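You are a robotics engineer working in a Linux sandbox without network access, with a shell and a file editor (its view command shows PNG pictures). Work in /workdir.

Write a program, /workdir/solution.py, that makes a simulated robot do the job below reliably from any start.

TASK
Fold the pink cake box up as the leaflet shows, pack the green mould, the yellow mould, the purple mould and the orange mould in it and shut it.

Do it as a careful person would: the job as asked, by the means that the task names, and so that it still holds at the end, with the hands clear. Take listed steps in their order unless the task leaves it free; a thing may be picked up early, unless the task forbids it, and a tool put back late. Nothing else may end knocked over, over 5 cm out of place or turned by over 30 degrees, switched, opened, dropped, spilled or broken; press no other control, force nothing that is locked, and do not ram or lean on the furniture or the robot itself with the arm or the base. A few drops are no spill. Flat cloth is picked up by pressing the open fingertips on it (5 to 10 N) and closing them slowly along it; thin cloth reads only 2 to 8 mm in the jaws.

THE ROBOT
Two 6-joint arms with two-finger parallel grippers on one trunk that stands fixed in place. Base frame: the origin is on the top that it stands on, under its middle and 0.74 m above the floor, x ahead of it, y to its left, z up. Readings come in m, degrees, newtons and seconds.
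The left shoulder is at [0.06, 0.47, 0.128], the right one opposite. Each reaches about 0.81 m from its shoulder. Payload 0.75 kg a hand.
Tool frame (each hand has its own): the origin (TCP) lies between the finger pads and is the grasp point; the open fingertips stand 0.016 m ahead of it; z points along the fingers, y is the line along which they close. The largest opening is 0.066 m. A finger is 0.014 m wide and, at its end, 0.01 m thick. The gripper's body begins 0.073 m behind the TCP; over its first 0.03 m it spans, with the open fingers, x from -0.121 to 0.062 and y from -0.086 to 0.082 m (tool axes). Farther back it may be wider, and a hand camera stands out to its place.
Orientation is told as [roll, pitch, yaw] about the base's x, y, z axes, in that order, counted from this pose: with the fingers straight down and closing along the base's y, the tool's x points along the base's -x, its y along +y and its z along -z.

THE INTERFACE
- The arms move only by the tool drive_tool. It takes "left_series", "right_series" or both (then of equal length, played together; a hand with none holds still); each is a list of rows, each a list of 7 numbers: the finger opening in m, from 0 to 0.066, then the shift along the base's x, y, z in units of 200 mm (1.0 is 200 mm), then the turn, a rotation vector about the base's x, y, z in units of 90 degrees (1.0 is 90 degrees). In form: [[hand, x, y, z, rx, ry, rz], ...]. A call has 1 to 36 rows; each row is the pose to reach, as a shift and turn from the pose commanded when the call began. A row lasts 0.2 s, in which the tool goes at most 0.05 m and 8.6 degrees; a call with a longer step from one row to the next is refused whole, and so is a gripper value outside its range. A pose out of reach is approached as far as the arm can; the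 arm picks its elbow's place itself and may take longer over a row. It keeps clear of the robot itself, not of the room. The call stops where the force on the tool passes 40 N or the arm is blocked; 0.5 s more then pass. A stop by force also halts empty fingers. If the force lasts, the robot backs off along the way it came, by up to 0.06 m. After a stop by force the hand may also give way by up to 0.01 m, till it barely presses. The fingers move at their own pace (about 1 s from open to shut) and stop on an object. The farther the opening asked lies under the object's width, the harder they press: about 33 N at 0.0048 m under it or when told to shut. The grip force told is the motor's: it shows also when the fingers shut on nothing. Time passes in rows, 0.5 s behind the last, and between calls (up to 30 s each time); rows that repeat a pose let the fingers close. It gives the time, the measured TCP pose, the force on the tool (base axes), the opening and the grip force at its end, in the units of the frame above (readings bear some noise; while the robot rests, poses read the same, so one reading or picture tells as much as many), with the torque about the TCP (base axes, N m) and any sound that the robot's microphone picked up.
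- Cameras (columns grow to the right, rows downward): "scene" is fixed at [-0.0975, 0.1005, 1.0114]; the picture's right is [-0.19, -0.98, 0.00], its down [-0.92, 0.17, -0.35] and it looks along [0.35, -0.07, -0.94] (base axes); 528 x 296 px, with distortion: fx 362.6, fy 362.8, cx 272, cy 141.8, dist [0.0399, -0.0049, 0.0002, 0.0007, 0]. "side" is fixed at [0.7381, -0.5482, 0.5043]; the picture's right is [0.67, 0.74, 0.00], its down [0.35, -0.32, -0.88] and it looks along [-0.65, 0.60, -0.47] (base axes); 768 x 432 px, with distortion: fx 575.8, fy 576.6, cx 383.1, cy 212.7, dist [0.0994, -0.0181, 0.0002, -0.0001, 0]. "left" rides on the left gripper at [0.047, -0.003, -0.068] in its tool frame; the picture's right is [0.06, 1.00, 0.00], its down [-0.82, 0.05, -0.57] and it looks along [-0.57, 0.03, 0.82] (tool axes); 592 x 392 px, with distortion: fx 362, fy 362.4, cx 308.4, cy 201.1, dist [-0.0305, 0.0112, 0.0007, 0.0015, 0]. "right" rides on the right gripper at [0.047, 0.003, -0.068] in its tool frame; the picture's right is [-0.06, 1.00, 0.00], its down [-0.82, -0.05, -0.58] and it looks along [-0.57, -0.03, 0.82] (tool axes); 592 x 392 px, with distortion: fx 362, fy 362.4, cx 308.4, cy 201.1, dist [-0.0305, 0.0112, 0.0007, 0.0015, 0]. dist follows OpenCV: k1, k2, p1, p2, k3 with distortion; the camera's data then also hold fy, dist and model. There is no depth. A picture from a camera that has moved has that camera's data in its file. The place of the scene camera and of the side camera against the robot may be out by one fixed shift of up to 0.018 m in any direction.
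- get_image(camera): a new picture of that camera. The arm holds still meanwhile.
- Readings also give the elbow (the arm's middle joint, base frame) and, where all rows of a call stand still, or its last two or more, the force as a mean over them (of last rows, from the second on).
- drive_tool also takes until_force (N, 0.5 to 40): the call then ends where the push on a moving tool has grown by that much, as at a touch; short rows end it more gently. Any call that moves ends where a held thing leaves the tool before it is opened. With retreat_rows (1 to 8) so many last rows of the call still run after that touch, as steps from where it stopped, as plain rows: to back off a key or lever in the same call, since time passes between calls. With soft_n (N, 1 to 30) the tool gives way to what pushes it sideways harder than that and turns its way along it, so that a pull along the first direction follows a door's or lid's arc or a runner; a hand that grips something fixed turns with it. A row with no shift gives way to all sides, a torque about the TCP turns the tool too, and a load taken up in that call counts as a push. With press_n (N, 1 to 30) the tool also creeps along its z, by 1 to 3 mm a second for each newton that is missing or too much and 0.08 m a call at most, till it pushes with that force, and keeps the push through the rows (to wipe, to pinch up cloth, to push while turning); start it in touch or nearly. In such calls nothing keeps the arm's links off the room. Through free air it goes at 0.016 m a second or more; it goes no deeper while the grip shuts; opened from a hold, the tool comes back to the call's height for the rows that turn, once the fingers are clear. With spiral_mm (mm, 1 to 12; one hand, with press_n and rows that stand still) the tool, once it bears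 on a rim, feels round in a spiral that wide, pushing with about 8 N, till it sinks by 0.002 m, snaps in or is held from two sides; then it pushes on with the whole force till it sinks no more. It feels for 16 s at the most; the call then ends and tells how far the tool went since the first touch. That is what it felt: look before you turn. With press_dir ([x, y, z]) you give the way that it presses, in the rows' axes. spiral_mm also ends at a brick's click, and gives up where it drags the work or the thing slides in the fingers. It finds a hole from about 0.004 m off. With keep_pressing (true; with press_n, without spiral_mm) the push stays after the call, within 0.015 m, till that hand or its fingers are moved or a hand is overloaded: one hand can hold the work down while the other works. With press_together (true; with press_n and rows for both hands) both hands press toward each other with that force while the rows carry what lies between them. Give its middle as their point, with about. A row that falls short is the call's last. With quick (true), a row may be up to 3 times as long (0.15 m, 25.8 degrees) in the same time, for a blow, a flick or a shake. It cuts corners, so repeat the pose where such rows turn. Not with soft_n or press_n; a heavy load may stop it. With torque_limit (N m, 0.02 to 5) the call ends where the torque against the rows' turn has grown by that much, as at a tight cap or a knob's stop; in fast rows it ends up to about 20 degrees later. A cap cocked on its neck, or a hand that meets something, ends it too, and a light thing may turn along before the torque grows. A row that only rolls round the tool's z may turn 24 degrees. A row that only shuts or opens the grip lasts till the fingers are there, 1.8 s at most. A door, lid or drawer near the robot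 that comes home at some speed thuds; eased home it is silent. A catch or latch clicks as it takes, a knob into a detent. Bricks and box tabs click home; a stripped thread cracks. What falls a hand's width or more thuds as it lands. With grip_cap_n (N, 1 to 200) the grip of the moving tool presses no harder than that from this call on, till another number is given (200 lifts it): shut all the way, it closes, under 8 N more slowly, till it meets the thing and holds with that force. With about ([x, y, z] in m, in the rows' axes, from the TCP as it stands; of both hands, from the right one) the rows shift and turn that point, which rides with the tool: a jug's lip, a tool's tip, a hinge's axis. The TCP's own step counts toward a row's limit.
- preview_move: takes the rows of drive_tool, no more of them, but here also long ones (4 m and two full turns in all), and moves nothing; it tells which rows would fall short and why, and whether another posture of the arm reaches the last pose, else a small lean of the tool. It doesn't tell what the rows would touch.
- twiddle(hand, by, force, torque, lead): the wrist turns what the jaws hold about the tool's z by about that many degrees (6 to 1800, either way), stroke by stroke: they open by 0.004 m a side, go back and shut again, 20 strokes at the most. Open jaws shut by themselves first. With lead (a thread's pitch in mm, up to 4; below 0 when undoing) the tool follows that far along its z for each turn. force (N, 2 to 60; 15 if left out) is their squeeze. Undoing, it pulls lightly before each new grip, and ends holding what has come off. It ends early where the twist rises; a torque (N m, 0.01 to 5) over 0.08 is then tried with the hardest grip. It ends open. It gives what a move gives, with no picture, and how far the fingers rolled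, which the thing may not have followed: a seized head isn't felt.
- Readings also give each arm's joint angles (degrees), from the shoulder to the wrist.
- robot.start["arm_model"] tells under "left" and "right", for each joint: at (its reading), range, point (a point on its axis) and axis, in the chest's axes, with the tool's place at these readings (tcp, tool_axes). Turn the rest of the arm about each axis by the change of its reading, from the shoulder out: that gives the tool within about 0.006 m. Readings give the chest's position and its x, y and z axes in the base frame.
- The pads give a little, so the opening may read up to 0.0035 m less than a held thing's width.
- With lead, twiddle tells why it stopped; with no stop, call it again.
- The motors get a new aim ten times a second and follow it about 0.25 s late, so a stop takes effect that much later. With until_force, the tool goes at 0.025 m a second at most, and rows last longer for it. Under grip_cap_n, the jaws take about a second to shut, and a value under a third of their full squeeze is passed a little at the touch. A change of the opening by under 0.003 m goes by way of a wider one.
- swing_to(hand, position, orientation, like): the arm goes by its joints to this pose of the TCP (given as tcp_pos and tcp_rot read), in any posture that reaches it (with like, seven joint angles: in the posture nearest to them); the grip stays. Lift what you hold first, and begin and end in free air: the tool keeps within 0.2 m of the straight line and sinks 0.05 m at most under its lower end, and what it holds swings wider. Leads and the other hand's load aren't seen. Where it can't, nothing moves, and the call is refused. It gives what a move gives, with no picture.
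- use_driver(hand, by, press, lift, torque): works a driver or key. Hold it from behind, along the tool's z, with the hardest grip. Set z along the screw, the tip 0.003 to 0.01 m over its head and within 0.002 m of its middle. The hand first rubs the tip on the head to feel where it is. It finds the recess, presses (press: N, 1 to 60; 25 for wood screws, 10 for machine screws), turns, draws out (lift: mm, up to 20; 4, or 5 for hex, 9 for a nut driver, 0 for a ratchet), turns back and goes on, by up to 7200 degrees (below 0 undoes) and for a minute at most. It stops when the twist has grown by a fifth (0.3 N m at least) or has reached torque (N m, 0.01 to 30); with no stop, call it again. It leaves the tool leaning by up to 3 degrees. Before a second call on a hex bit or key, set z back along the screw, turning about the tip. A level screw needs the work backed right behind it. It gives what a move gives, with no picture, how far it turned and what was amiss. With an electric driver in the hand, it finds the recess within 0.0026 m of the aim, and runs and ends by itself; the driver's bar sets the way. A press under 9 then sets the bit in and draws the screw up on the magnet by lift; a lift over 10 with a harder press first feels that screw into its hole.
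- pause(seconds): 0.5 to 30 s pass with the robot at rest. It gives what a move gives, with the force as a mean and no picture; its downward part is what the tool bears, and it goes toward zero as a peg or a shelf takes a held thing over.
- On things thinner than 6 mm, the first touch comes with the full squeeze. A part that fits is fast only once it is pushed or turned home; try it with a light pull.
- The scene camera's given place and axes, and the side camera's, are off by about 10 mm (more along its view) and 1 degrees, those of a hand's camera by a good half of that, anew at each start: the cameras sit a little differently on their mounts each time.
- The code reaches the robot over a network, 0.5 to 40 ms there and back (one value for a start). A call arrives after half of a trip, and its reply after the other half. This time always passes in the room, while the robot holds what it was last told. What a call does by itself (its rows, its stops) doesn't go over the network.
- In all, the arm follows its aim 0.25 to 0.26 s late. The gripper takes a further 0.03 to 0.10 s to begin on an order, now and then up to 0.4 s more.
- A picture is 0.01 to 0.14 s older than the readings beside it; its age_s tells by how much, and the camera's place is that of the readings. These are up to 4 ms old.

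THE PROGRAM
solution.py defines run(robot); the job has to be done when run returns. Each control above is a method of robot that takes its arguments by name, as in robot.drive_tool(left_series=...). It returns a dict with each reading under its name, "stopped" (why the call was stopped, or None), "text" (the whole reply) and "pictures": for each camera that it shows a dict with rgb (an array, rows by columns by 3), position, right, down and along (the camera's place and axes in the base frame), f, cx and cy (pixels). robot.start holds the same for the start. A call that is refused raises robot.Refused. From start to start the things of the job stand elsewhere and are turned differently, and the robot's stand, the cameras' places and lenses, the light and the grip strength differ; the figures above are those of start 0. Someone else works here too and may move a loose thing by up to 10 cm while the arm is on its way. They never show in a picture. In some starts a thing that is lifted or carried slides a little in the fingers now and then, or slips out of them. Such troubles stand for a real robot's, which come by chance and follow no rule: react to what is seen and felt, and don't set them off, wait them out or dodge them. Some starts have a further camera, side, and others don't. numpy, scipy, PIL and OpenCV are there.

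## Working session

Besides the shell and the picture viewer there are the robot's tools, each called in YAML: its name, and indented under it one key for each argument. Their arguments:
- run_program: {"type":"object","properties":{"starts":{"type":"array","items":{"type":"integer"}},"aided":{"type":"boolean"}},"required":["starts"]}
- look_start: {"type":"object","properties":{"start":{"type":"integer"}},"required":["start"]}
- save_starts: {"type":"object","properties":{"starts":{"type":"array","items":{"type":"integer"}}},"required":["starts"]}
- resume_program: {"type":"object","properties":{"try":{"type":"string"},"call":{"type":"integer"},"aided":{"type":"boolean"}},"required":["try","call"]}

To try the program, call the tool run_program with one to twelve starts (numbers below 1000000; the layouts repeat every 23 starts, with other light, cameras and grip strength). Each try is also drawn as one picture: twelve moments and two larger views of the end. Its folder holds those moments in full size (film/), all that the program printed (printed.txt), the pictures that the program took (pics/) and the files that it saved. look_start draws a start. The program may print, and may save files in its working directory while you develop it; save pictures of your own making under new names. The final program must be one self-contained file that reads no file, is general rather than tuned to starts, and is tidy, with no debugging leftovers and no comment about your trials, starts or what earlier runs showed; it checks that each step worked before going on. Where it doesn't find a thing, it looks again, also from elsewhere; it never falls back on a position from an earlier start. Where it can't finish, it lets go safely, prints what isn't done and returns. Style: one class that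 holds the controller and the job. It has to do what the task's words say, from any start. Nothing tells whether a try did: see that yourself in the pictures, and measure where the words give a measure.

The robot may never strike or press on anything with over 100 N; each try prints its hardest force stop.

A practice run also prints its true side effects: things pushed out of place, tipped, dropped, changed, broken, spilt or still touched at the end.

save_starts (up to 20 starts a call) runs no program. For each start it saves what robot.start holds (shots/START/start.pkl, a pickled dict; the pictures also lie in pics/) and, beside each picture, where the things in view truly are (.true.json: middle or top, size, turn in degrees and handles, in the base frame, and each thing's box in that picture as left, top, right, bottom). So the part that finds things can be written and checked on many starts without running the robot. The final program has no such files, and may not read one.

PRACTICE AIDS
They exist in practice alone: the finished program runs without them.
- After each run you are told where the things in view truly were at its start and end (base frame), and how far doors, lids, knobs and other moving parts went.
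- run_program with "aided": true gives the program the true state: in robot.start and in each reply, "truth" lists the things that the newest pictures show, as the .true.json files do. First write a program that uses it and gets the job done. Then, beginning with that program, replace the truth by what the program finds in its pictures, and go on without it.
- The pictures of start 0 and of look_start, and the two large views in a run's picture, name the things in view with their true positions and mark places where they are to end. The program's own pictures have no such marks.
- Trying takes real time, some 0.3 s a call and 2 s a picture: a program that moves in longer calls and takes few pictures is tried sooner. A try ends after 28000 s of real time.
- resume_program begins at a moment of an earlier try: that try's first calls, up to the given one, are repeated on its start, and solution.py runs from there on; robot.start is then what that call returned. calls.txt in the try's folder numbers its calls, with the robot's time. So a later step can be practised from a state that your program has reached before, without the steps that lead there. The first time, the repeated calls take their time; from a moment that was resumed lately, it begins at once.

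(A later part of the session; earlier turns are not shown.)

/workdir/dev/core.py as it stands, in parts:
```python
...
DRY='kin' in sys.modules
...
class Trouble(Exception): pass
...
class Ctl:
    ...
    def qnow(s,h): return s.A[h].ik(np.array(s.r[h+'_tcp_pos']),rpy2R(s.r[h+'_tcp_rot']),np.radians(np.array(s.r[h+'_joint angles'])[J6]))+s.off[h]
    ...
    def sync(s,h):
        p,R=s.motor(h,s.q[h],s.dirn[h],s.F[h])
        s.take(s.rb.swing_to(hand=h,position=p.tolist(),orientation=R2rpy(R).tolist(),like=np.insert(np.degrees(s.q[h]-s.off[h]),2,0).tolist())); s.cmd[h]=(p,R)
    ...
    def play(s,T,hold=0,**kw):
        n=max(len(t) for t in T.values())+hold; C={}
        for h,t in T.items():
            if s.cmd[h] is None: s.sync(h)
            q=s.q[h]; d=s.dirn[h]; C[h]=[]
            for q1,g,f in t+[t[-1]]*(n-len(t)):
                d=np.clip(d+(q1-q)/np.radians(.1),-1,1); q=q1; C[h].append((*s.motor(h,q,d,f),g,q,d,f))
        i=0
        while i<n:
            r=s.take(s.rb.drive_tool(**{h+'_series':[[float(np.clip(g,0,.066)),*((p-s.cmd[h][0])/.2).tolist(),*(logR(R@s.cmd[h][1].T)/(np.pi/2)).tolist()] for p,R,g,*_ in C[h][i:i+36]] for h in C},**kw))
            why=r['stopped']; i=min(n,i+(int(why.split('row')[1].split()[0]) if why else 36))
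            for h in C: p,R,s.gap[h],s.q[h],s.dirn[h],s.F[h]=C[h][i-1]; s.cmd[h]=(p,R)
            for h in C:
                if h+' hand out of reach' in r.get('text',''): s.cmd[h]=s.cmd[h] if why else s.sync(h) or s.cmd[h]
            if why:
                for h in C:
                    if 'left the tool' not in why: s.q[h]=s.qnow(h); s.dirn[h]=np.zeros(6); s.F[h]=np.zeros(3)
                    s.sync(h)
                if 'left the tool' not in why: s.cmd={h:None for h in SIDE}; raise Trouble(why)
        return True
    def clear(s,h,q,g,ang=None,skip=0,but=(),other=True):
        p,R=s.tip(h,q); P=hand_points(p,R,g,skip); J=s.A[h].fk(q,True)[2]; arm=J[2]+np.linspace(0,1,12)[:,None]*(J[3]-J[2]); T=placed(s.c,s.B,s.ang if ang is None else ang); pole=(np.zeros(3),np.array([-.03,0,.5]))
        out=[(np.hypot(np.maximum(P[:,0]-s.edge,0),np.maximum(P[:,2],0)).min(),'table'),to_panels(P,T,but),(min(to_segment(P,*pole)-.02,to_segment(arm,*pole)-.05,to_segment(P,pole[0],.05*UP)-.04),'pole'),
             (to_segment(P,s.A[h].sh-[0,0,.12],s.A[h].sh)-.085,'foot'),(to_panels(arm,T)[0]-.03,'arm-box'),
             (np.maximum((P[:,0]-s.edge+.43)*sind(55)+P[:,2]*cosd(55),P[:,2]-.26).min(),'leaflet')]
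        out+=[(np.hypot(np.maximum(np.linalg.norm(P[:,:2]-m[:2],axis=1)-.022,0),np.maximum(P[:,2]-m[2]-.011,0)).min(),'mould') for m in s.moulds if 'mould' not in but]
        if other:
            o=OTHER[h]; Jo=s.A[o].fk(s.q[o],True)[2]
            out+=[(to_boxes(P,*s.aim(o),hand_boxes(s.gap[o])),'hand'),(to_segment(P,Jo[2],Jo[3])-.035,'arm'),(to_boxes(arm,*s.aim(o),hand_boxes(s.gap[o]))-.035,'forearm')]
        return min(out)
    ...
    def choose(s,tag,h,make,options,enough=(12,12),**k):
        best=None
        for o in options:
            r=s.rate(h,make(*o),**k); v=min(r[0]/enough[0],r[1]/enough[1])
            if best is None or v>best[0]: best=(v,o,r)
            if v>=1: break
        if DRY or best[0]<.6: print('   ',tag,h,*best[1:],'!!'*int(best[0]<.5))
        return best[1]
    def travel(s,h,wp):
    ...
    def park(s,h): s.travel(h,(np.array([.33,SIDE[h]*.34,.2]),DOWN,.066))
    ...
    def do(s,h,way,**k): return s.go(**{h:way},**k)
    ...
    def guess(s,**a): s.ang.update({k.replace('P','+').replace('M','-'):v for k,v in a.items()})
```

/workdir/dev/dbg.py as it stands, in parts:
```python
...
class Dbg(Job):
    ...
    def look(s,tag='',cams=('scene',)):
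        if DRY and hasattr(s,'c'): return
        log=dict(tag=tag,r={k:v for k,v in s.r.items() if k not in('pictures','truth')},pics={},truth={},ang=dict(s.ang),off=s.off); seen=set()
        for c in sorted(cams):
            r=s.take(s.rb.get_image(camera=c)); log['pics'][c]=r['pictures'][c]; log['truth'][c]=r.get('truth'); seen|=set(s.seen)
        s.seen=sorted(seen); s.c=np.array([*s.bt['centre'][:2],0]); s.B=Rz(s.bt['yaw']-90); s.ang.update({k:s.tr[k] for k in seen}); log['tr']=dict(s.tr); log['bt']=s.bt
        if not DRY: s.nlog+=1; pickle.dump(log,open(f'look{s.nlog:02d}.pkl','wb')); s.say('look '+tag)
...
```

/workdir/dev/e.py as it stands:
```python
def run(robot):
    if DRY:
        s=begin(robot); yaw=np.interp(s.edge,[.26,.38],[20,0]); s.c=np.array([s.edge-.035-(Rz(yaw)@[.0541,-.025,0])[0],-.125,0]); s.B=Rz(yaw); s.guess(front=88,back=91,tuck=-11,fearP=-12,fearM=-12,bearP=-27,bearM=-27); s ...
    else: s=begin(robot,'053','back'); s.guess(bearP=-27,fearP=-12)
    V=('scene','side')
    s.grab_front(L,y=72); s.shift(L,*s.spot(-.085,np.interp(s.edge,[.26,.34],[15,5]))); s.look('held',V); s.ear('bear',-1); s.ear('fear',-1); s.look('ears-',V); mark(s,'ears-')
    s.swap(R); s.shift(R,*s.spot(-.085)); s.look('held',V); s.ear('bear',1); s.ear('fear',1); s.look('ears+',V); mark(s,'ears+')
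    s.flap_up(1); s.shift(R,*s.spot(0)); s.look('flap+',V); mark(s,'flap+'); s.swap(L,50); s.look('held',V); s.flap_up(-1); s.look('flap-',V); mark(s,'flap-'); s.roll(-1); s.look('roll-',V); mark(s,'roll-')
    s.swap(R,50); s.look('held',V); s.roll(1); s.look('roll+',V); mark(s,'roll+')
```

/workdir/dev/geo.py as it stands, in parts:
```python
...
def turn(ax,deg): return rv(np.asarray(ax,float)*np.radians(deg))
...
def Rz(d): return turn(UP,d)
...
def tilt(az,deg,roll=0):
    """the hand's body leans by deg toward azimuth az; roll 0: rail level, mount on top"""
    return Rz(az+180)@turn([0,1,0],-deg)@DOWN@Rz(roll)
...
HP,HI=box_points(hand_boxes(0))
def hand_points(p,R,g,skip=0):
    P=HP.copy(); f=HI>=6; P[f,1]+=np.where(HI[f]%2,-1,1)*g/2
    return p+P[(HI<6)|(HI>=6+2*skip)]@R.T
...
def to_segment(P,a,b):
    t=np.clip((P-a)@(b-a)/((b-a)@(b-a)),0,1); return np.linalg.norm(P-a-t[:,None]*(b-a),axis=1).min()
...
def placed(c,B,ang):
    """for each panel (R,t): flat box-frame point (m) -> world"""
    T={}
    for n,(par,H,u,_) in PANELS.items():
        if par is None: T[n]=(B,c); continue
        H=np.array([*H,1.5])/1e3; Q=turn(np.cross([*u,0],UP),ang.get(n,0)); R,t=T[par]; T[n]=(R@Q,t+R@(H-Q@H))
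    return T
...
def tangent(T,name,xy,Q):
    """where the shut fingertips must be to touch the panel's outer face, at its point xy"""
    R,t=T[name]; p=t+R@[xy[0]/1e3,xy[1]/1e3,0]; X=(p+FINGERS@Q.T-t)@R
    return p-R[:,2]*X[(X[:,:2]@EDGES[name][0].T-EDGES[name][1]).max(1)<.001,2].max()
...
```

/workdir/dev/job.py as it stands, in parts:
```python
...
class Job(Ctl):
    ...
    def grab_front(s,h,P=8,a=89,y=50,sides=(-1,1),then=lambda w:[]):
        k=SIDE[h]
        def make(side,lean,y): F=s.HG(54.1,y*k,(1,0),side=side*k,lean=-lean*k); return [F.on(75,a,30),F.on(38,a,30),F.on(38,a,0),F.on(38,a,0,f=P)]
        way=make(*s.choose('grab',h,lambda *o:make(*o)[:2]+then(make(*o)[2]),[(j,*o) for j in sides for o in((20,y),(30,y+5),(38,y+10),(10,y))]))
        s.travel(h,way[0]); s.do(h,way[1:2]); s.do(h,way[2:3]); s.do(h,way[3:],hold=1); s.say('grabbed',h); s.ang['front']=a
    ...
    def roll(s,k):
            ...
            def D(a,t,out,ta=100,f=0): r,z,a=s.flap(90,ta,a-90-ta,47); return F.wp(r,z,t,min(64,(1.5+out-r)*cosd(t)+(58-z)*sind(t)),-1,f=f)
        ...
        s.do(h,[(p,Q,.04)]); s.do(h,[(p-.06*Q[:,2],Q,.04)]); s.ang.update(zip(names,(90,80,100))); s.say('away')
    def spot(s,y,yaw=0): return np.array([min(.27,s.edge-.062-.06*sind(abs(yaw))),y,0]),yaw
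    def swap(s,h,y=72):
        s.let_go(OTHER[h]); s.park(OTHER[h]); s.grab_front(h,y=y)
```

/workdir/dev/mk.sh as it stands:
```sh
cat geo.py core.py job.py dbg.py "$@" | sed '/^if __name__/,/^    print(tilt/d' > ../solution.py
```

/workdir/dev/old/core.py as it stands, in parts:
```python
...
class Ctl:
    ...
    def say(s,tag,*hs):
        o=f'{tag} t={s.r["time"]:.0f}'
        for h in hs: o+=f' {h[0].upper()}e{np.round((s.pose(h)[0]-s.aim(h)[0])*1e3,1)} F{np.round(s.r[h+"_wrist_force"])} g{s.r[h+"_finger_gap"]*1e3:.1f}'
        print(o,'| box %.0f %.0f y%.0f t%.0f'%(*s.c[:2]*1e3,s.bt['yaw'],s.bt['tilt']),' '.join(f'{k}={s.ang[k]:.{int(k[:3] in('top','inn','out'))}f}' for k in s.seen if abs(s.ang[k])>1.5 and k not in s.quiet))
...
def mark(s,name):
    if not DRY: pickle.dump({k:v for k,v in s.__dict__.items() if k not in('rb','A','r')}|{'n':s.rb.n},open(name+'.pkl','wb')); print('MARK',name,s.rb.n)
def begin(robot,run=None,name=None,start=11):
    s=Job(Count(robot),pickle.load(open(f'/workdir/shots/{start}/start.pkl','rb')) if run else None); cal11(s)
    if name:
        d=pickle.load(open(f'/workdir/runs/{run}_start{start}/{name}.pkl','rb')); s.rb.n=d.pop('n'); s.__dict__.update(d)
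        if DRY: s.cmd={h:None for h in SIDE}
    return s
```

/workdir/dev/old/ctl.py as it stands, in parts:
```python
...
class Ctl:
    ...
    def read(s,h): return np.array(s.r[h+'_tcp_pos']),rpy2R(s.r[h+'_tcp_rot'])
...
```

```bash
cd /workdir/dev; cat e2.py; python3 -c "
import pickle,numpy as np
P=pickle.load(open('/workdir/runs/054_start11/prev.pkl','rb'))
P.sort(key=lambda x:x[3])
from collections import Counter
print(Counter(p[4][:140] for p in P).most_common(5))
for p in P:
    t=p[4]; print(round(p[3]*1e3), 'BODY' if 'body' in t else ('short' if 'short' in t and 'No row' not in t else 'ok'), end=' | ')
"
```

```text
def run(robot):
    s=begin(robot); rng=np.random.default_rng(0); out=[]; s.c=np.array([2.,0,0]); s.edge=-1
    p0=np.array(robot.start['right_tcp_pos']); R0=rpy2R(robot.start['right_tcp_rot']); A=s.A[R]
    while len(out)<160:
        p=np.array([rng.uniform(.03,.3),rng.uniform(-.38,-.15),rng.uniform(.01,.12)]); Q=tilt(rng.uniform(-150,-30),rng.uniform(5,55),rng.choice([0,90,-90,180])+rng.uniform(-20,20)); q=s.ik(R,p,Q)
        P=hand_points(p,Q,0); d=to_segment(P,A.sh-[0,0,.12],A.sh)
        if A.margin(q)<8 or not .07<d<.16 or P[:,2].min()<0: continue
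        r=robot.preview_move(right_series=[[0,*((p-TIP*Q[:,2]-p0)/.2).tolist(),*(logR(Q@R0.T)/(np.pi/2)).tolist()]]); out.append((p,Q,q,d,r['text']))
    pickle.dump(out,open('prev.pkl','wb'))
[('every row is in reach', 124), ('right hand would fall short: row 1 (row 1: joint 6 at its end (1 is at the shoulder); short by 0.024 m and 10.0 degrees; another posture of ', 2), ("right hand would fall short: row 1 (row 1: the arm would meet the robot's body; short by 0.106 m and 44.0 degrees; another posture of the ar", 1), ("right hand would fall short: row 1 (row 1: the arm would meet the robot's body; short by 0.043 m and 2.0 degrees; no clear posture reaches t", 1), ("right hand would fall short: row 1 (row 1: the arm would meet the robot's body; short by 0.098 m and 11.0 degrees; another posture of the ar", 1)]
71 BODY | 72 BODY | 72 BODY | 73 ok | 73 ok | 73 ok | 73 BODY | 76 BODY | 77 short | 77 short | 77 short | 78 BODY | 79 ok | 79 ok | 80 ok | 80 short | 81 ok | 81 BODY | 82 ok | 83 ok | 83 ok | 84 ok | 84 ok | 85 ok | 85 ok | 86 ok | 86 ok | 87 ok | 88 ok | 88 ok | 89 ok | 89 BODY | 89 ok | 91 BODY | 91 ok | 92 ok | 92 ok | 92 ok | 92 ok | 94 BODY | 94 ok | 95 ok | 95 ok | 95 ok | 95 ok | 96 short | 97 ok | 98 short | 98 ok | 98 ok | 100 short | 103 ok | 103 ok | 104 short | 106 ok | 106 ok | 107 ok | 107 ok | 108 ok | 108 ok | 110 ok | 111 ok | 111 ok | 111 ok | 111 ok | 112 ok | 112 ok | 113 ok | 113 ok | 113 ok | 114 ok | 114 short | 115 ok | 115 ok | 117 ok | 118 ok | 118 short | 118 ok | 118 ok | 118 short | 118 ok | 119 ok | 119 ok | 119 ok | 121 ok | 122 ok | 122 ok | 122 ok | 123 short | 123 short | 123 short | 123 ok | 123 ok | 125 ok | 125 ok | 125 ok | 125 short | 125 ok | 126 ok | 127 ok | 127 short | 127 ok | 127 ok | 127 ok | 128 ok | 128 short | 128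 ok | 128 ok | 129 ok | 129 short | 129 ok | 131 ok | 131 ok | 132 ok | 132 ok | 133 ok | 134 ok | 134 short | 134 ok | 135 ok | 135 ok | 136 short | 136 ok | 136 ok | 137 ok | 137 ok | 138 short | 138 ok | 141 ok | 141 ok | 143 ok | 144 ok | 145 ok | 145 ok | 146 short | 146 ok | 147 ok | 148 ok | 148 short | 149 ok | 149 ok | 150 ok | 150 ok | 150 ok | 150 ok | 151 ok | 151 short | 151 ok | 152 ok | 152 short | 153 ok | 153 ok | 154 ok | 154 ok | 155 short | 156 ok | 157 ok | 158 ok | 159 ok | 160 ok | 
```

```bash
cd /workdir/dev; python3 -c "
import pickle,numpy as np
from geo import *
P=pickle.load(open('/workdir/runs/054_start11/prev.pkl','rb'))
P.sort(key=lambda x:x[3])
sh=np.array([.06,-.47,.128])
for p,Q,q,d,t in P[:60]:
    H=hand_points(p,Q,0); a=sh-[0,0,.12]; tt=np.clip((H[:,2]-a[2])/.12,0,1); D=np.linalg.norm(H-a-tt[:,None]*np.array([0,0,.12]),axis=1); i=D.argmin()
    print(round(d*1e3),'BODY' if 'body' in t else 'short' if 'short' in t else 'ok',HI[i],np.round((H[i]-sh*[1,1,0])*1e3),np.round(p*1e3),t[55:120] if 'short' in t else '')
"
```

```text
71 BODY 1 [-21.  66. 142.] [  69. -287.  110.] d meet the robot's body; short by 0.106 m and 44.0 degrees; anoth
72 BODY 0 [ 61.  37. 118.] [ 157. -354.   14.] d meet the robot's body; short by 0.043 m and 2.0 degrees; no cle
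72 BODY 3 [ 53.  49. 128.] [  33. -313.   54.] d meet the robot's body; short by 0.098 m and 11.0 degrees; anoth
73 ok 3 [ 44.  55. 143.] [ 127. -249.   45.] 
73 ok 3 [ 70.  11. 141.] [ 186. -335.   68.] 
73 ok 1 [ 60.  40. 136.] [ 232. -342.   86.] 
73 BODY 3 [39. 62. 82.] [ 198. -256.   18.] d meet the robot's body; short by 0.039 m and 15.0 degrees; no cl
76 BODY 1 [59. 48. 73.] [ 170. -288.   26.] d meet the robot's body; short by 0.036 m and 13.0 degrees; no cl
77 short 3 [ 39.  66. 100.] [ 256. -342.   26.] ts end (1 is at the shoulder); short by 0.046 m and 29.0 degrees;
77 short 1 [ 43.  61. 147.] [ 103. -304.   38.] ts end (1 is at the shoulder); short by 0.07 m and 28.0 degrees; 
77 short 3 [  3.  75. 145.] [ 105. -254.   98.] ts end (1 is at the shoulder); short by 0.036 m and 11.0 degrees;
78 BODY 5 [ 68.  26. 157.] [ 161. -287.   14.] d meet the robot's body; short by 0.047 m and 5.0 degrees; no cle
79 ok 3 [ 66.  36. 153.] [ 204. -318.   88.] 
79 ok 5 [ 37.  48. 179.] [ 221. -320.   68.] 
80 ok 3 [ 46.  63. 146.] [ 186. -259.   49.] 
80 short 3 [-45.  65. 141.] [ 161. -283.  107.] ts end (1 is at the shoulder); short by 0.044 m and 21.0 degrees;
81 ok 1 [ 22.  77. 139.] [  95. -266.   61.] 
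81 BODY 1 [ 81.   4. 109.] [ 168. -374.   28.] d meet the robot's body; short by 0.036 m and 8.0 degrees; no cle
82 ok 1 [ 72.  24. 160.] [ 173. -347.   94.] 
83 ok 1 [ 22.  73. 159.] [  86. -277.   68.] 
83 ok 1 [ 55.  61. 141.] [ 132. -305.   73.] 
84 ok 3 [ -9.  54. 191.] [ 100. -267.   96.] 
84 ok 2 [ 45.  67. 154.] [ 174. -342.   99.] 
85 ok 2 [ 62.  54. 151.] [ 189. -379.   90.] 
85 ok 1 [ 56.  64. 128.] [ 224. -370.   29.] 
86 ok 1 [ 54.  60. 158.] [  71. -320.   81.] 
86 ok 3 [ 71.  39. 158.] [ 210. -329.   73.] 
87 ok 3 [ 46.  56. 175.] [ 234. -280.  118.] 
88 ok 1 [ 85.   2. 152.] [ 212. -379.   94.] 
88 ok 1 [ 59.  60. 154.] [ 116. -293.  109.] 
89 ok 1 [-15.  87. 128.] [  76. -247.   69.] 
89 BODY 3 [82. 35. 47.] [  90. -252.   11.] d meet the robot's body; short by 0.034 m and 7.0 degrees; no cle
89 ok 5 [ 26.  70. 177.] [  40. -193.   47.] 
91 BODY 3 [ 84. -35.  76.] [ 140. -358.   31.] d meet the robot's body; short by 0.005 m and 2.0 degrees; no cle
91 ok 1 [ 62.  64. 150.] [ 190. -332.   77.] 
92 ok 1 [ 70.  29. 179.] [ 144. -339.  107.] 
92 ok 1 [ 64.  56. 162.] [ 116. -301.  108.] 
92 ok 1 [ 91.  14. 124.] [ 210. -369.   56.] 
92 ok 3 [ 87. -29. 123.] [ 267. -367.   47.] 
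94 BODY 1 [91. 23. 72.] [ 250. -349.   14.] d meet the robot's body; short by 0.016 m and 6.0 degrees; no cle
94 ok 5 [-26.  66. 190.] [ 154. -218.   76.] 
95 ok 2 [ 59.  74. 116.] [ 144. -297.   53.] 
95 ok 3 [ 33.  88. 130.] [  59. -254.   51.] 
95 ok 2 [ 10.  85. 168.] [  80. -312.  105.] 
95 ok 3 [ 57.  76. 124.] [ 166. -207.  111.] 
96 short 3 [-14.  93. 150.] [ 152. -310.   60.] ts end (1 is at the shoulder); short by 0.05 m and 25.0 degrees; 
97 ok 3 [ 19.  95. 110.] [  51. -203.   24.] 
98 short 3 [-11.  91. 162.] [ 130. -266.   98.] ts end (1 is at the shoulder); short by 0.045 m and 18.0 degrees;
98 ok 5 [-33.  88. 155.] [ 183. -231.   32.] 
98 ok 3 [ 70.  66. 148.] [ 113. -271.   39.] 
100 short 1 [ 59.  75. 156.] [  94. -254.  107.] ts end (1 is at the shoulder); short by 0.024 m and 10.0 degrees;
103 ok 1 [ 79.  65. 134.] [ 215. -352.   15.] 
103 ok 2 [ 69.  75. 137.] [ 170. -289.   97.] 
104 short 3 [ 19. 102. 116.] [  68. -185.   55.] ts end (1 is at the shoulder); short by 0.081 m and 12.0 degrees;
106 ok 3 [-47.  95. 121.] [  91. -227.   22.] 
106 ok 3 [ -9. 106. 119.] [  59. -183.   49.] 
107 ok 3 [ 50.  86. 167.] [ 131. -253.   88.] 
107 ok 3 [ 61.  81. 161.] [ 109. -244.   49.] 
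108 ok 2 [ 42.  99. 104.] [ 152. -278.   46.] 
108 ok 1 [ 62.  78. 170.] [ 174. -293.   88.] 
```

```bash
cd /workdir/dev; python3 - <<'E'
import re
s=open('core.py').read()
s=s.replace("(to_segment(P,s.A[h].sh-[0,0,.12],s.A[h].sh)-.085,'foot')","(to_segment(P,s.A[h].sh-[0,0,.12],s.A[h].sh-[0,0,.05])-.093,'foot')")
open('core.py','w').write(s)
s=open('job.py').read()
s=s.replace("for o in((20,y),(30,y+5),(38,y+10),(10,y))]))","for o in((20,y),(30,y+5),(38,y+10))],but=['inner+','inner-','top+','top-']))")
open('job.py','w').write(s)
E
sh mk.sh e.py; python3 dry.py 11 12 9 22 4
```

```text
== start 11
    grab left (-1, 20, 72) (26, 13, 'front') 
    bear- right ((84, 72, 50, 28, 5), (49, 46, 42, 36, 34), (42, 42, 40, 36, 35)) (22, 5, 'front') 
    fear- right (0, 12, 34) (46, 11, 'front') 
    grab right (-1, 20, 72) (42, 6, 'fear-') 
    bear+ left ((84, 72, 50, 28, 5), (49, 46, 42, 36, 34), (42, 42, 40, 36, 35)) (16, 5, 'front') 
    fear+ left (0, 12, 34) (22, 11, 'front') 
    flap left (8, 12) (34, 13, 'lid') 
    lift right (38, 72, 'table') 
    grab left (-1, 20, 50) (40, 14, 'front') 
    flap right (8, 12) (41, 13, 'lid') 
    lift left (32, 59, 'table') 
    roll right (4, 12) (38, 3, 'fear-') !!
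    grab right (-1, 20, 50) (40, 14, 'front') 
    roll left (4, 12) (38, 3, 'fear+') !!
198 s 89 calls
== start 12
    grab left (1, 20, 72) (39, 13, 'front') 
    bear- right ((88, 76, 50, 28, 5), (46, 43, 42, 36, 34), (42, 42, 40, 36, 35)) (15, -18, 'foot') !!
  !! travel clearance right (np.float64(-0.0022163904755318244), 'wing-')
    fear- right (0, 12, 34) (49, 7, 'hand') 
    grab right (-1, 20, 72) (40, 6, 'fear-') 
    bear+ left ((84, 72, 50, 28, 5), (49, 46, 42, 36, 34), (42, 42, 40, 36, 35)) (7, 5, 'front') 
    fear+ left (0, 12, 34) (31, 11, 'front') 
    flap left (8, 12) (35, 13, 'lid') 
    lift right (33, 73, 'table') 
    grab left (-1, 20, 50) (33, 14, 'front') 
    flap right (8, 12) (29, 13, 'lid') 
    lift left (25, 60, 'table') 
    roll right (4, 12) (43, 3, 'fear-') !!
    grab right (-1, 20, 50) (33, 14, 'front') 
    roll left (4, 12) (43, 3, 'fear+') !!
200 s 89 calls
== start 9
    grab left (-1, 20, 72) (16, 13, 'front') 
    bear- right ((84, 72, 50, 28, 5), (49, 46, 42, 36, 34), (42, 42, 40, 36, 35)) (22, 5, 'front') 
    fear- right (0, 12, 34) (46, 11, 'front') 
    grab right (-1, 20, 72) (42, 6, 'fear-') 
    bear+ left ((84, 72, 50, 28, 5), (49, 46, 42, 36, 34), (42, 42, 40, 36, 35)) (16, 5, 'front') 
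    fear+ left (0, 12, 34) (22, 11, 'front') 
    flap left (8, 12) (34, 13, 'lid') 
    lift right (38, 72, 'table') 
    grab left (-1, 20, 50) (40, 14, 'front') 
    flap right (8, 12) (41, 13, 'lid') 
    lift left (32, 59, 'table') 
    roll right (4, 12) (38, 3, 'fear-') !!
    grab right (-1, 20, 50) (40, 14, 'front') 
    roll left (4, 12) (38, 3, 'fear+') !!
200 s 89 calls
== start 22
    grab left (-1, 20, 72) (24, 13, 'front') 
    bear- right ((84, 72, 50, 28, 5), (49, 46, 42, 36, 34), (42, 42, 40, 36, 35)) (22, 5, 'front') 
    fear- right (0, 12, 34) (46, 11, 'front') 
    grab right (-1, 20, 72) (42, 6, 'fear-') 
    bear+ left ((84, 72, 50, 28, 5), (49, 46, 42, 36, 34), (42, 42, 40, 36, 35)) (16, 5, 'front') 
    fear+ left (0, 12, 34) (22, 11, 'front') 
    flap left (15, 12) (33, 9, 'mould') 
    lift right (38, 72, 'table') 
    grab left (-1, 20, 50) (40, 14, 'front') 
    flap right (8, 12) (41, 13, 'lid') 
    lift left (32, 43, 'mould') 
    roll right (4, 12) (38, 3, 'fear-') !!
    grab right (-1, 20, 50) (40, 14, 'front') 
    roll left (4, 12) (38, 3, 'fear+') !!
199 s 89 calls
== start 4
    grab left (-1, 20, 72) (23, 13, 'front') 
    bear- right ((84, 72, 50, 28, 5), (49, 46, 42, 36, 34), (42, 42, 40, 36, 35)) (22, 5, 'front') 
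    fear- right (0, 12, 34) (46, 11, 'front') 
    grab right (-1, 20, 72) (42, 6, 'fear-') 
    bear+ left ((78, 66, 50, 28, 5), (52, 49, 42, 36, 34), (42, 42, 40, 36, 35)) (21, 4, 'mould') !!
    fear+ left (0, 12, 34) (22, 11, 'front') 
    flap left (8, 12) (34, 13, 'lid') 
    lift right (38, 72, 'table') 
    grab left (-1, 20, 50) (40, 14, 'front') 
    flap right (8, 12) (41, 13, 'lid') 
    lift left (32, 59, 'table') 
    roll right (4, 12) (38, 3, 'fear-') !!
    grab right (-1, 20, 50) (40, 14, 'front') 
    roll left (4, 12) (38, 3, 'fear+') !!
198 s 89 calls
```

resume_program:
  try: "053_start11"
  call: 58
  aided: true

```text
start 11: the program ran to its end; ended at 358 s after 106 calls; force stops 0; side effects: cake box front is still touched; picture: runs/055_start11/film.png
truly, at the start (base frame, m): pink cake box middle [0.222, -0.118, 0.002], turned 89.0 degrees; mould middle [0.07, 0.339, 0.02], turned -129.0 degrees; pink cake box inside top [0.218, -0.118, 0.003], turned 89.0 degrees; mould middle [0.017, 0.274, 0.02], turned -122.0 degrees; mould middle [0.135, 0.286, 0.02], turned -115.0 degrees; mould middle [0.083, 0.221, 0.02], turned -108.0 degrees; pink cake box left inner wall middle [0.218, -0.317, 0.002], turned to 0.0 degrees (shut 90.0, open 0.0); pink cake box left front ear middle [0.3, -0.248, 0.002], turned to -0.0 degrees (shut 90.0, open 0.0); pink cake box left wall top middle [0.218, -0.286, 0.002], turned to 0.0 degrees (shut 90.0, open 0.0); pink cake box left outer wall middle [0.219, -0.255, 0.002], turned to -0.0 degrees (shut 90.0, open 0.0); small white board middle [0.076, 0.28, 0.005], turned -129.0 degrees; pink cake box right inner wall middle [0.226, 0.08, 0.002], turned to 0.0 degrees (shut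 90.0, open 0.0); pink cake box left back ear middle [0.139, -0.245, 0.002], turned to 0.0 degrees (shut 90.0, open 0.0); pink cake box right wall top middle [0.225, 0.05, 0.002], turned to 0.0 degrees (shut 90.0, open 0.0); pink cake box front wall middle [0.304, -0.12, 0.002], turned to -0.0 degrees (shut 90.0, open 0.0); pink cake box right front ear middle [0.305, 0.009, 0.002], turned to -0.0 degrees (shut 90.0, open 0.0)
truly, at the end (base frame, m): pink cake box middle [0.281, 0.0, 0.002], turned 89.0 degrees; mould middle [0.07, 0.339, 0.02], turned -129.0 degrees; pink cake box inside top [0.277, 0.0, 0.003], turned 89.0 degrees; mould middle [0.017, 0.274, 0.02], turned -122.0 degrees; mould middle [0.135, 0.286, 0.02], turned -115.0 degrees; mould middle [0.083, 0.221, 0.02], turned -108.0 degrees; pink cake box left front ear middle [0.31, -0.107, 0.029], turned to 86.1 degrees (shut 90.0, open 0.0); pink cake box right inner wall middle [0.283, 0.116, 0.061], turned to 66.1 degrees (shut 90.0, open 0.0); pink cake box front wall middle [0.335, -0.001, 0.029], turned to 89.0 degrees (shut 90.0, open 0.0); pink cake box left inner wall middle [0.279, -0.118, 0.063], turned to 70.4 degrees (shut 90.0, open 0.0); pink cake box right wall top middle [0.283, 0.142, 0.049], turned to 43.1 degrees (shut 90.0, open 0.0); pink cake box left outer wall middle [0.279, -0.126, 0.024], turned to 51.4 degrees (shut 90.0, open 0.0); pink cake box right lid wing middle [0.216, 0.118, 0.11], turned to 1.0 degrees (shut 90.0, open 0.0); pink cake box right outer wall middle [0.283, 0.126, 0.024], turned to 52.0 degrees (shut 90.0, open 0.0); pink cake box right back ear middle [0.249, 0.109, 0.031], turned to 82.4 degrees (shut 90.0, open 0.0); pink cake box left wall top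 middle [0.278, -0.143, 0.049], turned to 34.9 degrees (shut 90.0, open 0.0)
truly, parts that move: pink cake box left inner wall turns from 90 (shut) to 0 (open) degrees: 0 at the start, 0 to 122.4 on the way, 70.4 at the end; pink cake box left front ear turns from 90 (shut) to 0 (open) degrees: -0 at the start, -12.4 to 153.5 on the way, 86.1 at the end; pink cake box left wall top turns from 90 (shut) to 0 (open) degrees: 0 at the start, 0 to 70.8 on the way, 34.9 at the end; pink cake box left outer wall turns from 90 (shut) to 0 (open) degrees: -0 at the start, -0 to 90.5 on the way, 51.4 at the end; pink cake box right inner wall turns from 90 (shut) to 0 (open) degrees: 0 at the start, 0 to 114.8 on the way, 66.1 at the end; pink cake box left back ear turns from 90 (shut) to 0 (open) degrees: 0 at the start, -36.3 to 145 on the way, 82.2 at the end; pink cake box right wall top turns from 90 (shut) to 0 (open) degrees: 0 at the start, 0 to 78 on the way, 43.1 at the end; pink cake box front wall turns from 90 (shut) to 0 (open) degrees: -0 at the start, -0 to 95.8 on the way, 89 at the end
=262 | box 275 2 y0 t0 
lifted t=266 Le[ 0.8  0.3 -1.6] F[ 7. -8. -2.] g2.3 | box 275 7 y-1 t15 
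under t=269 Re[ 1.3 -0.5 -0.7] F[-5. -4.  2.] g0.0 Le[ 0.4  1.7 -1.7] F[-2.  2. 13.] g2.5 | box 275 3 y0 t0 inner-=6.6 top-=7.6 outer-=25.4
pushed t=273 Re[ 1.6 -2.2  3.9] F[ 1. -2.  8.] g0.0 Le[ 0.6  1.7 -1.8] F[-2.  3. 12.] g2.5 | box 275 3 y0 t0 inner-=14.0 top-=64.1 outer-=90.5 fear-=90.2 bear-=97.7
free t=276 Re[3.2 1.1 3.2] F[ 3.  4. -2.] g0.0 | box 275 3 y0 t0 inner-=1.5 top-=29.8 back=75.8
look flap- t=276 | box 275 3 y0 t0 
MARK flap- 125
    roll right (4, 12) (37, 3, 'fear-') !!
over t=282 Re[ 1.8 -1.3  1.6] F[ -5. -12.   0.] g63.9 | box 275 3 y0 t0 inner-=12.8 top-=70.8 bear-=100.4
held t=294 Re[1.3 2.3 1.1] F[-3. -5.  3.] g40.0 | box 275 3 y0 t0 inner-=90.2 top-=57.0 bear-=92.6
  STOP stopped in row 2 (right hand): the held thing left the tool; the commanded pose is no
down t=296 Re[-0.3  2.6  3.8] F[-0.  1.  5.] g29.4 | box 275 2 y0 t0 inner-=108.2 outer-=89.3 top-=54.3 bear-=89.4
squeezed t=297 Re[0.8 3.8 7.6] F[2. 4. 2.] g13.2 | box 276 3 y0 t0 inner-=122.4 outer-=90.5 top-=56.9
MARK squeezed- 132
ease t=300 Re[1.3 0.3 5.9] F[-5. -8. -0.] g14.4 | box 277 2 y0 t2 inner-=120.5
ease t=303 Re[0.8 1.7 7.2] F[-5. -5. -0.] g16.9 | box 277 2 y0 t2 top-=55.0
ease t=306 Re[1.  2.5 7.5] F[-6. -6.  0.] g19.5 | box 277 2 y0 t2 inner-=117.2
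away t=308 | box 277 2 y0 t2 inner-=70.8 fear-=86.3 top-=35.1 outer-=52.0 bear-=82.4
look roll- t=308 | box 277 2 y0 t2 
MARK roll- 140
grabbed t=325 Re[-0.1 -0.8 -1.6] F[ 2.  2. 12.] g2.3 | box 279 0 y0 t0 back=80.8
look held t=325 | box 279 0 y0 t0 
    roll left (4, 12) (37, 3, 'fear+') !!
over t=332 Le[ 5.1 -0.5 12.2] F[-8. 10. -1.] g65.9 | box 279 0 y0 t0 inner+=10.9 top+=62.7 outer+=90.4 fear+=90.0 bear+=90.4
held t=343 Le[ 4.4 -5.3 11.8] F[-3.  5.  2.] g39.9 | box 279 0 y0 t0 inner+=65.7 top+=72.0 bear+=89.5
down t=344 Le[ 3.5 -2.5 11.3] F[-0.  1.  3.] g30.0 | box 279 0 y0 t0 inner+=84.2 outer+=88.6 top+=78.0
squeezed t=346 Le[ 4.4 -6.4 14.6] F[  6. -10.   0.] g12.3 | box 280 0 y-1 t0 inner+=114.2 outer+=90.4 top+=65.7
MARK squeezed+ 156
ease t=349 Le[ 4.  -0.   6.4] F[-7. 10. -2.] g13.3 | box 282 1 y-1 t2 
ease t=352 Le[ 5.3 -1.5  8. ] F[-5.  6.  2.] g15.9 | box 281 0 y-1 t0 inner+=108.6
ease t=356 Le[ 6.2 -2.5  7.8] F[ 1. -2.  2.] g18.7 | box 281 0 y-1 t0 top+=63.0 inner+=105.4
away t=358 | box 281 0 y-1 t0 inner+=66.1 top+=43.1 fear+=87.0 outer+=52.0 bear+=82.4
look roll+ t=358 | box 281 0 y-1 t0 
MARK roll+ 164
```

```bash
cd /workdir/runs/055_start11; head -50 printed.txt | cut -c1-220; ls pics | head -50
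```

```text
grabbed t=129 Le[-4.5  0.3 -2.4] F[-2.  1. 10.] g2.3 | box 274 -121 y1 t0 front=89.0 bear+=-26.4 back=91.3
look held t=131 | box 269 -83 y5 t0 
    bear- right ((84, 72, 50, 28, 5), (49, 46, 42, 36, 34), (42, 42, 40, 36, 35)) (22, 5, 'front') 
ear over t=150 Re[ 1.8 -0.3 -0.2] F[-3. -4. -0.] g0.1 | box 268 -81 y5 t0 bear-=144.8 back=75.6
ear free t=154 Re[ 1.  -1.1  1.1] F[-1.  1. -6.] g0.1 | box 268 -81 y5 t0 bear-=82.2
ear over t=165 Re[ 0.7 -1.1  0.3] F[-5. -7.  1.] g0.1 | box 268 -80 y5 t0 fear-=151.6 back=76.8
ear free t=167 Re[ 1.5 -0.1  1.7] F[ 0. -0. -4.] g0.1 | box 268 -80 y5 t0 fear-=86.2
look ears- t=167 | box 268 -80 y5 t0 
MARK ears- 75
    grab right (-1, 20, 72) (43, 7, 'fear-') 
grabbed t=181 Re[-1.5  0.2 -1.6] F[-3. -2.  8.] g2.4 | box 267 -82 y5 t0 
look held t=183 | box 267 -88 y0 t0 
    bear+ left ((90, 78, 50, 28, 5), (53, 50, 42, 36, 34), (42, 42, 40, 36, 35)) (15, 5, 'table') 
  !! travel clearance left (np.float64(-0.004295077511434781), 'wing+')
ear over t=216 Le[2.9 0.9 0.5] F[-7. 13.  0.] g0.2 | box 266 -89 y0 t0 bear+=144.4 back=65.5
ear free t=220 Le[ 2.8 -0.1 -1.4] F[-1.  1. -5.] g0.2 | box 266 -89 y0 t0 bear+=82.4
ear over t=231 Le[2.2 2.2 0.2] F[-8. 12.  0.] g0.2 | box 266 -90 y0 t0 fear+=153.2
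ear free t=233 Le[ 2.1  1.3 -0.1] F[-1.  0. -5.] g0.2 | box 266 -90 y0 t0 fear+=87.0
look ears+ t=233 | box 266 -90 y0 t0 
MARK ears+ 96
lifted t=237 Re[ 0.4 -0.4 -1. ] F[ 6.  5. -2.] g2.4 | box 270 -92 y0 t15 front=80.8 outer-=4.6 top-=2.1 inner-=1.7 back=72.8
under t=240 Le[ 1.7  0.  -1.7] F[-6.  5.  1.] g0.2 Re[-0.8 -1.1 -1.5] F[-3. -3. 10.] g2.4 | box 269 -88 y0 t0 inner+=5.6 top+=6.4 front=88.9 outer+=27.0 outer-=0.9
pushed t=244 Le[1.1 0.7 4.6] F[-7. 15.  4.] g0.2 Re[-0.9 -1.2 -1.6] F[-2. -2. 11.] g2.4 | box 268 -88 y0 t0 inner+=12.3 top+=66.2 outer+=90.5 fear+=91.3 bear+=100.5
free t=247 Le[0.2 1.3 1.2] F[-0.  1. -6.] g0.2 | box 268 -88 y0 t0 inner+=1.5 top+=31.0 outer+=45.3 fear+=87.0
look flap+ t=250 | box 276 0 y0 t0 bear+=82.4
MARK flap+ 106
grabbed t=262 Le[ 0.5  0.9 -1.7] F[-4.  2.  8.] g2.3 | box 275 2 y0 t0 back=74.5
look held t=262 | box 275 2 y0 t0 
lifted t=266 Le[ 0.8  0.3 -1.6] F[ 7. -8. -2.] g2.3 | box 275 7 y-1 t15 
under t=269 Re[ 1.3 -0.5 -0.7] F[-5. -4.  2.] g0.0 Le[ 0.4  1.7 -1.7] F[-2.  2. 13.] g2.5 | box 275 3 y0 t0 inner-=6.6 top-=7.6 outer-=25.4
pushed t=273 Re[ 1.6 -2.2  3.9] F[ 1. -2.  8.] g0.0 Le[ 0.6  1.7 -1.8] F[-2.  3. 12.] g2.5 | box 275 3 y0 t0 inner-=14.0 top-=64.1 outer-=90.5 fear-=90.2 bear-=97.7
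free t=276 Re[3.2 1.1 3.2] F[ 3.  4. -2.] g0.0 | box 275 3 y0 t0 inner-=1.5 top-=29.8 back=75.8
look flap- t=276 | box 275 3 y0 t0 
MARK flap- 125
    roll right (4, 12) (37, 3, 'fear-') !!
over t=282 Re[ 1.8 -1.3  1.6] F[ -5. -12.   0.] g63.9 | box 275 3 y0 t0 inner-=12.8 top-=70.8 bear-=100.4
held t=294 Re[1.3 2.3 1.1] F[-3. -5.  3.] g40.0 | box 275 3 y0 t0 inner-=90.2 top-=57.0 bear-=92.6
  STOP stopped in row 2 (right hand): the held thing left the tool; the commanded pose is no
down t=296 Re[-0.3  2.6  3.8] F[-0.  1.  5.] g29.4 | box 275 2 y0 t0 inner-=108.2 outer-=89.3 top-=54.3 bear-=89.4
squeezed t=297 Re[0.8 3.8 7.6] F[2. 4. 2.] g13.2 | box 276 3 y0 t0 inner-=122.4 outer-=90.5 top-=56.9
MARK squeezed- 132
ease t=300 Re[1.3 0.3 5.9] F[-5. -8. -0.] g14.4 | box 277 2 y0 t2 inner-=120.5
ease t=303 Re[0.8 1.7 7.2] F[-5. -5. -0.] g16.9 | box 277 2 y0 t2 top-=55.0
ease t=306 Re[1.  2.5 7.5] F[-6. -6.  0.] g19.5 | box 277 2 y0 t2 inner-=117.2
away t=308 | box 277 2 y0 t2 inner-=70.8 fear-=86.3 top-=35.1 outer-=52.0 bear-=82.4
look roll- t=308 | box 277 2 y0 t2 
MARK roll- 140
grabbed t=325 Re[-0.1 -0.8 -1.6] F[ 2.  2. 12.] g2.3 | box 279 0 y0 t0 back=80.8
look held t=325 | box 279 0 y0 t0 
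    roll left (4, 12) (37, 3, 'fear+') !!
075_side.json
075_side.png
082_scene.json
082_scene.png
083_side.json
083_side.png
095_scene.json
095_scene.png
096_side.json
096_side.png
107_scene.json
107_scene.png
108_side.json
108_side.png
120_scene.json
120_scene.png
121_side.json
121_side.png
131_scene.json
131_scene.png
132_side.json
132_side.png
141_scene.json
141_scene.png
142_side.json
142_side.png
150_scene.json
150_scene.png
151_side.json
151_side.png
166_scene.json
166_scene.png
167_side.json
167_side.png
177_scene.json
177_scene.png
178_side.json
178_side.png
192_scene.json
192_scene.png
193_side.json
193_side.png
```

View /workdir/runs/055_start11/film.png

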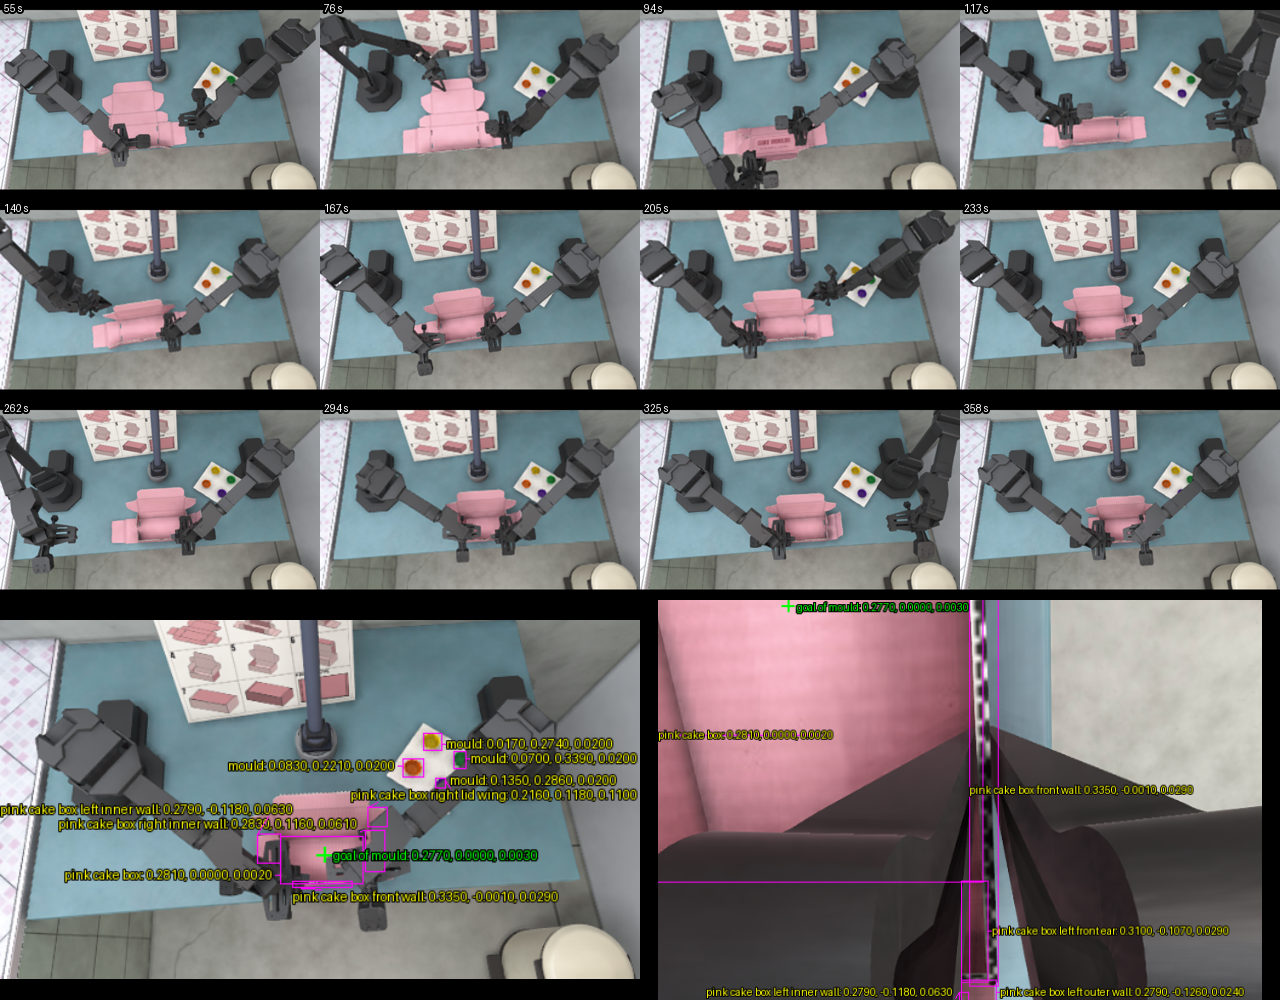

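```bash
cd /workdir/runs/055_start11; sed -n 128,140p calls.txt | cut -c1-400; python3 -c "
import pickle
d=pickle.load(open('look06.pkl','rb')); print(d['tag'],d['tr'],d['r']['text'][:600])"
```

```text
128 285.1 s drive_tool
129 293.6 s pause
130 294.8 s drive_tool
131 295.6 s swing_to
132 297.3 s drive_tool
133 298.2 s drive_tool
134 300.4 s drive_tool
135 303.0 s drive_tool
136 306.0 s drive_tool
137 306.9 s drive_tool
138 308.3 s drive_tool
139 308.3 s get_image
140 308.3 s get_image
ears- {'inner-': -0.0, 'fear-': 86.2, 'top-': 0.4, 'outer-': 0.0, 'inner+': 1.1, 'bear-': 82.2, 'top+': 1.1, 'front': 89.0, 'fear+': -12.3, 'wing-': 0.1, 'back': 76.8, 'lid': 1.2, 'tuck': -11.9, 'outer+': 0.5, 'bear+': -26.2, 'wing+': 1.2} time: 166.7
left_tcp_pos: [0.3218, 0.0138, 0.049]
left_tcp_rot: [4.3, 17.9, 98.3]
left_wrist_force: [1.9, -4.6, 3.1]
left_ft_torque: [0.14, -0.01, -0.09]
left_finger_gap: 0.0022
left_finger_force: 33.1
left_joint angles: [55.7, 29.8, 0.0, 83.8, 14.7, 52.9, 145.8]
left_elbow: [0.1709, 0.306, 0.3566]
right_tcp_pos: [0.3211, -0.2148, 0.0937]
right_tcp_rot: [1.7, 14.8, 1.4]
right_wrist_force: [0.2, -0.4, -4.5]
right_ft_torque: [0.14, -0.07, 0.1]
right_finger_gap: 0.0001
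right_finger_force: 25.8
right_joint angles: [38.7, 13.0, 0.0, 100.7, 10.6, 77.4, 34.2]
right_elbow: [0.1587, -0.3926, 0.4091]
ri
```

```bash
cd /workdir/dev; python3 - <<'E'
s=open('core.py').read()
old=s[s.index("            if why:\n                for h in C:"):s.index("        return True\n    def clear")]
new='''            if why and 'left the tool' in why:
                for h in SIDE: s.sync(h)
            elif why:
                for h in C: s.q[h]=s.qnow(h); s.dirn[h]=np.zeros(6); s.F[h]=np.zeros(3)
                for h in SIDE: s.sync(h)
                raise Trouble(why)
'''
s=s.replace(old,new); open('core.py','w').write(s)
s=open('job.py').read()
s=s.replace("    def spot(s","""    def nudge(s,k,to=88.5):
        h=HAND[k]; n='wing'+SG[k]; a0=min(s.ang['back'],to)-7
        def make(lean,fwd):
            Q=s.B@turn([0,1,0],fwd)@tilt(90*k,lean,0); way=[(tangent(placed(s.c,s.B,{**s.ang,'back':a}),n,(-184,k*122),Q),Q,0) for a in(a0,to,to-6)]
            return [(way[0][0]-.04*Q[:,2],Q,0)]+way+[(way[2][0]-.04*Q[:,2],Q,0)]
        way=make(*s.choose('nudge',h,make,[(20,0),(28,0),(35,0)],but=[n,'lid','tuck']))
        s.travel(h,way[0]); s.do(h,way[1:3],v=.05,hold=2); s.say('nudged',h); s.do(h,way[3:]); s.ang['back']=to
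    def spot(s""")
open('job.py','w').write(s)
E
cat > e.py <<'E'
def run(robot):
    if DRY:
        s=begin(robot); s.c,yaw=s.spot(0); s.B=Rz(0); s.guess(front=88,back=75,tuck=-11,fearP=87,fearM=87,bearP=82,bearM=82,outerP=45,outerM=45,topP=31,topM=31); s.park(L); s.park(R); s.grab_front(L)
    else: s=begin(robot,'055','flap-')
    V=('scene','side')
    s.nudge(-1); s.look('nudged',V+(L,R)); mark(s,'nudged'); s.roll(-1); s.look('roll-',V); mark(s,'roll-')
    s.swap(R,50); s.look('held',V); s.roll(1); s.look('roll+',V); mark(s,'roll+')
E
sh mk.sh e.py; python3 dry.py 11 12 9
```

```text
== start 11
    grab left (-1, 20, 50) (40, 13, 'front') 
    nudge right (20, 0) (43, 48, 'inner-') 
    roll right (4, 12) (38, 3, 'fear-') !!
    grab right (-1, 20, 50) (40, 14, 'front') 
    roll left (4, 12) (38, 3, 'fear+') !!
90 s 43 calls
== start 12
    grab left (-1, 20, 50) (33, 13, 'front') 
    nudge right (20, 0) (42, 48, 'inner-') 
    roll right (4, 12) (43, 3, 'fear-') !!
    grab right (-1, 20, 50) (33, 14, 'front') 
    roll left (4, 12) (43, 3, 'fear+') !!
90 s 43 calls
== start 9
    grab left (-1, 20, 50) (40, 13, 'front') 
    nudge right (20, 0) (43, 48, 'inner-') 
    roll right (4, 12) (38, 3, 'fear-') !!
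    grab right (-1, 20, 50) (40, 14, 'front') 
    roll left (4, 12) (38, 3, 'fear+') !!
91 s 43 calls
```

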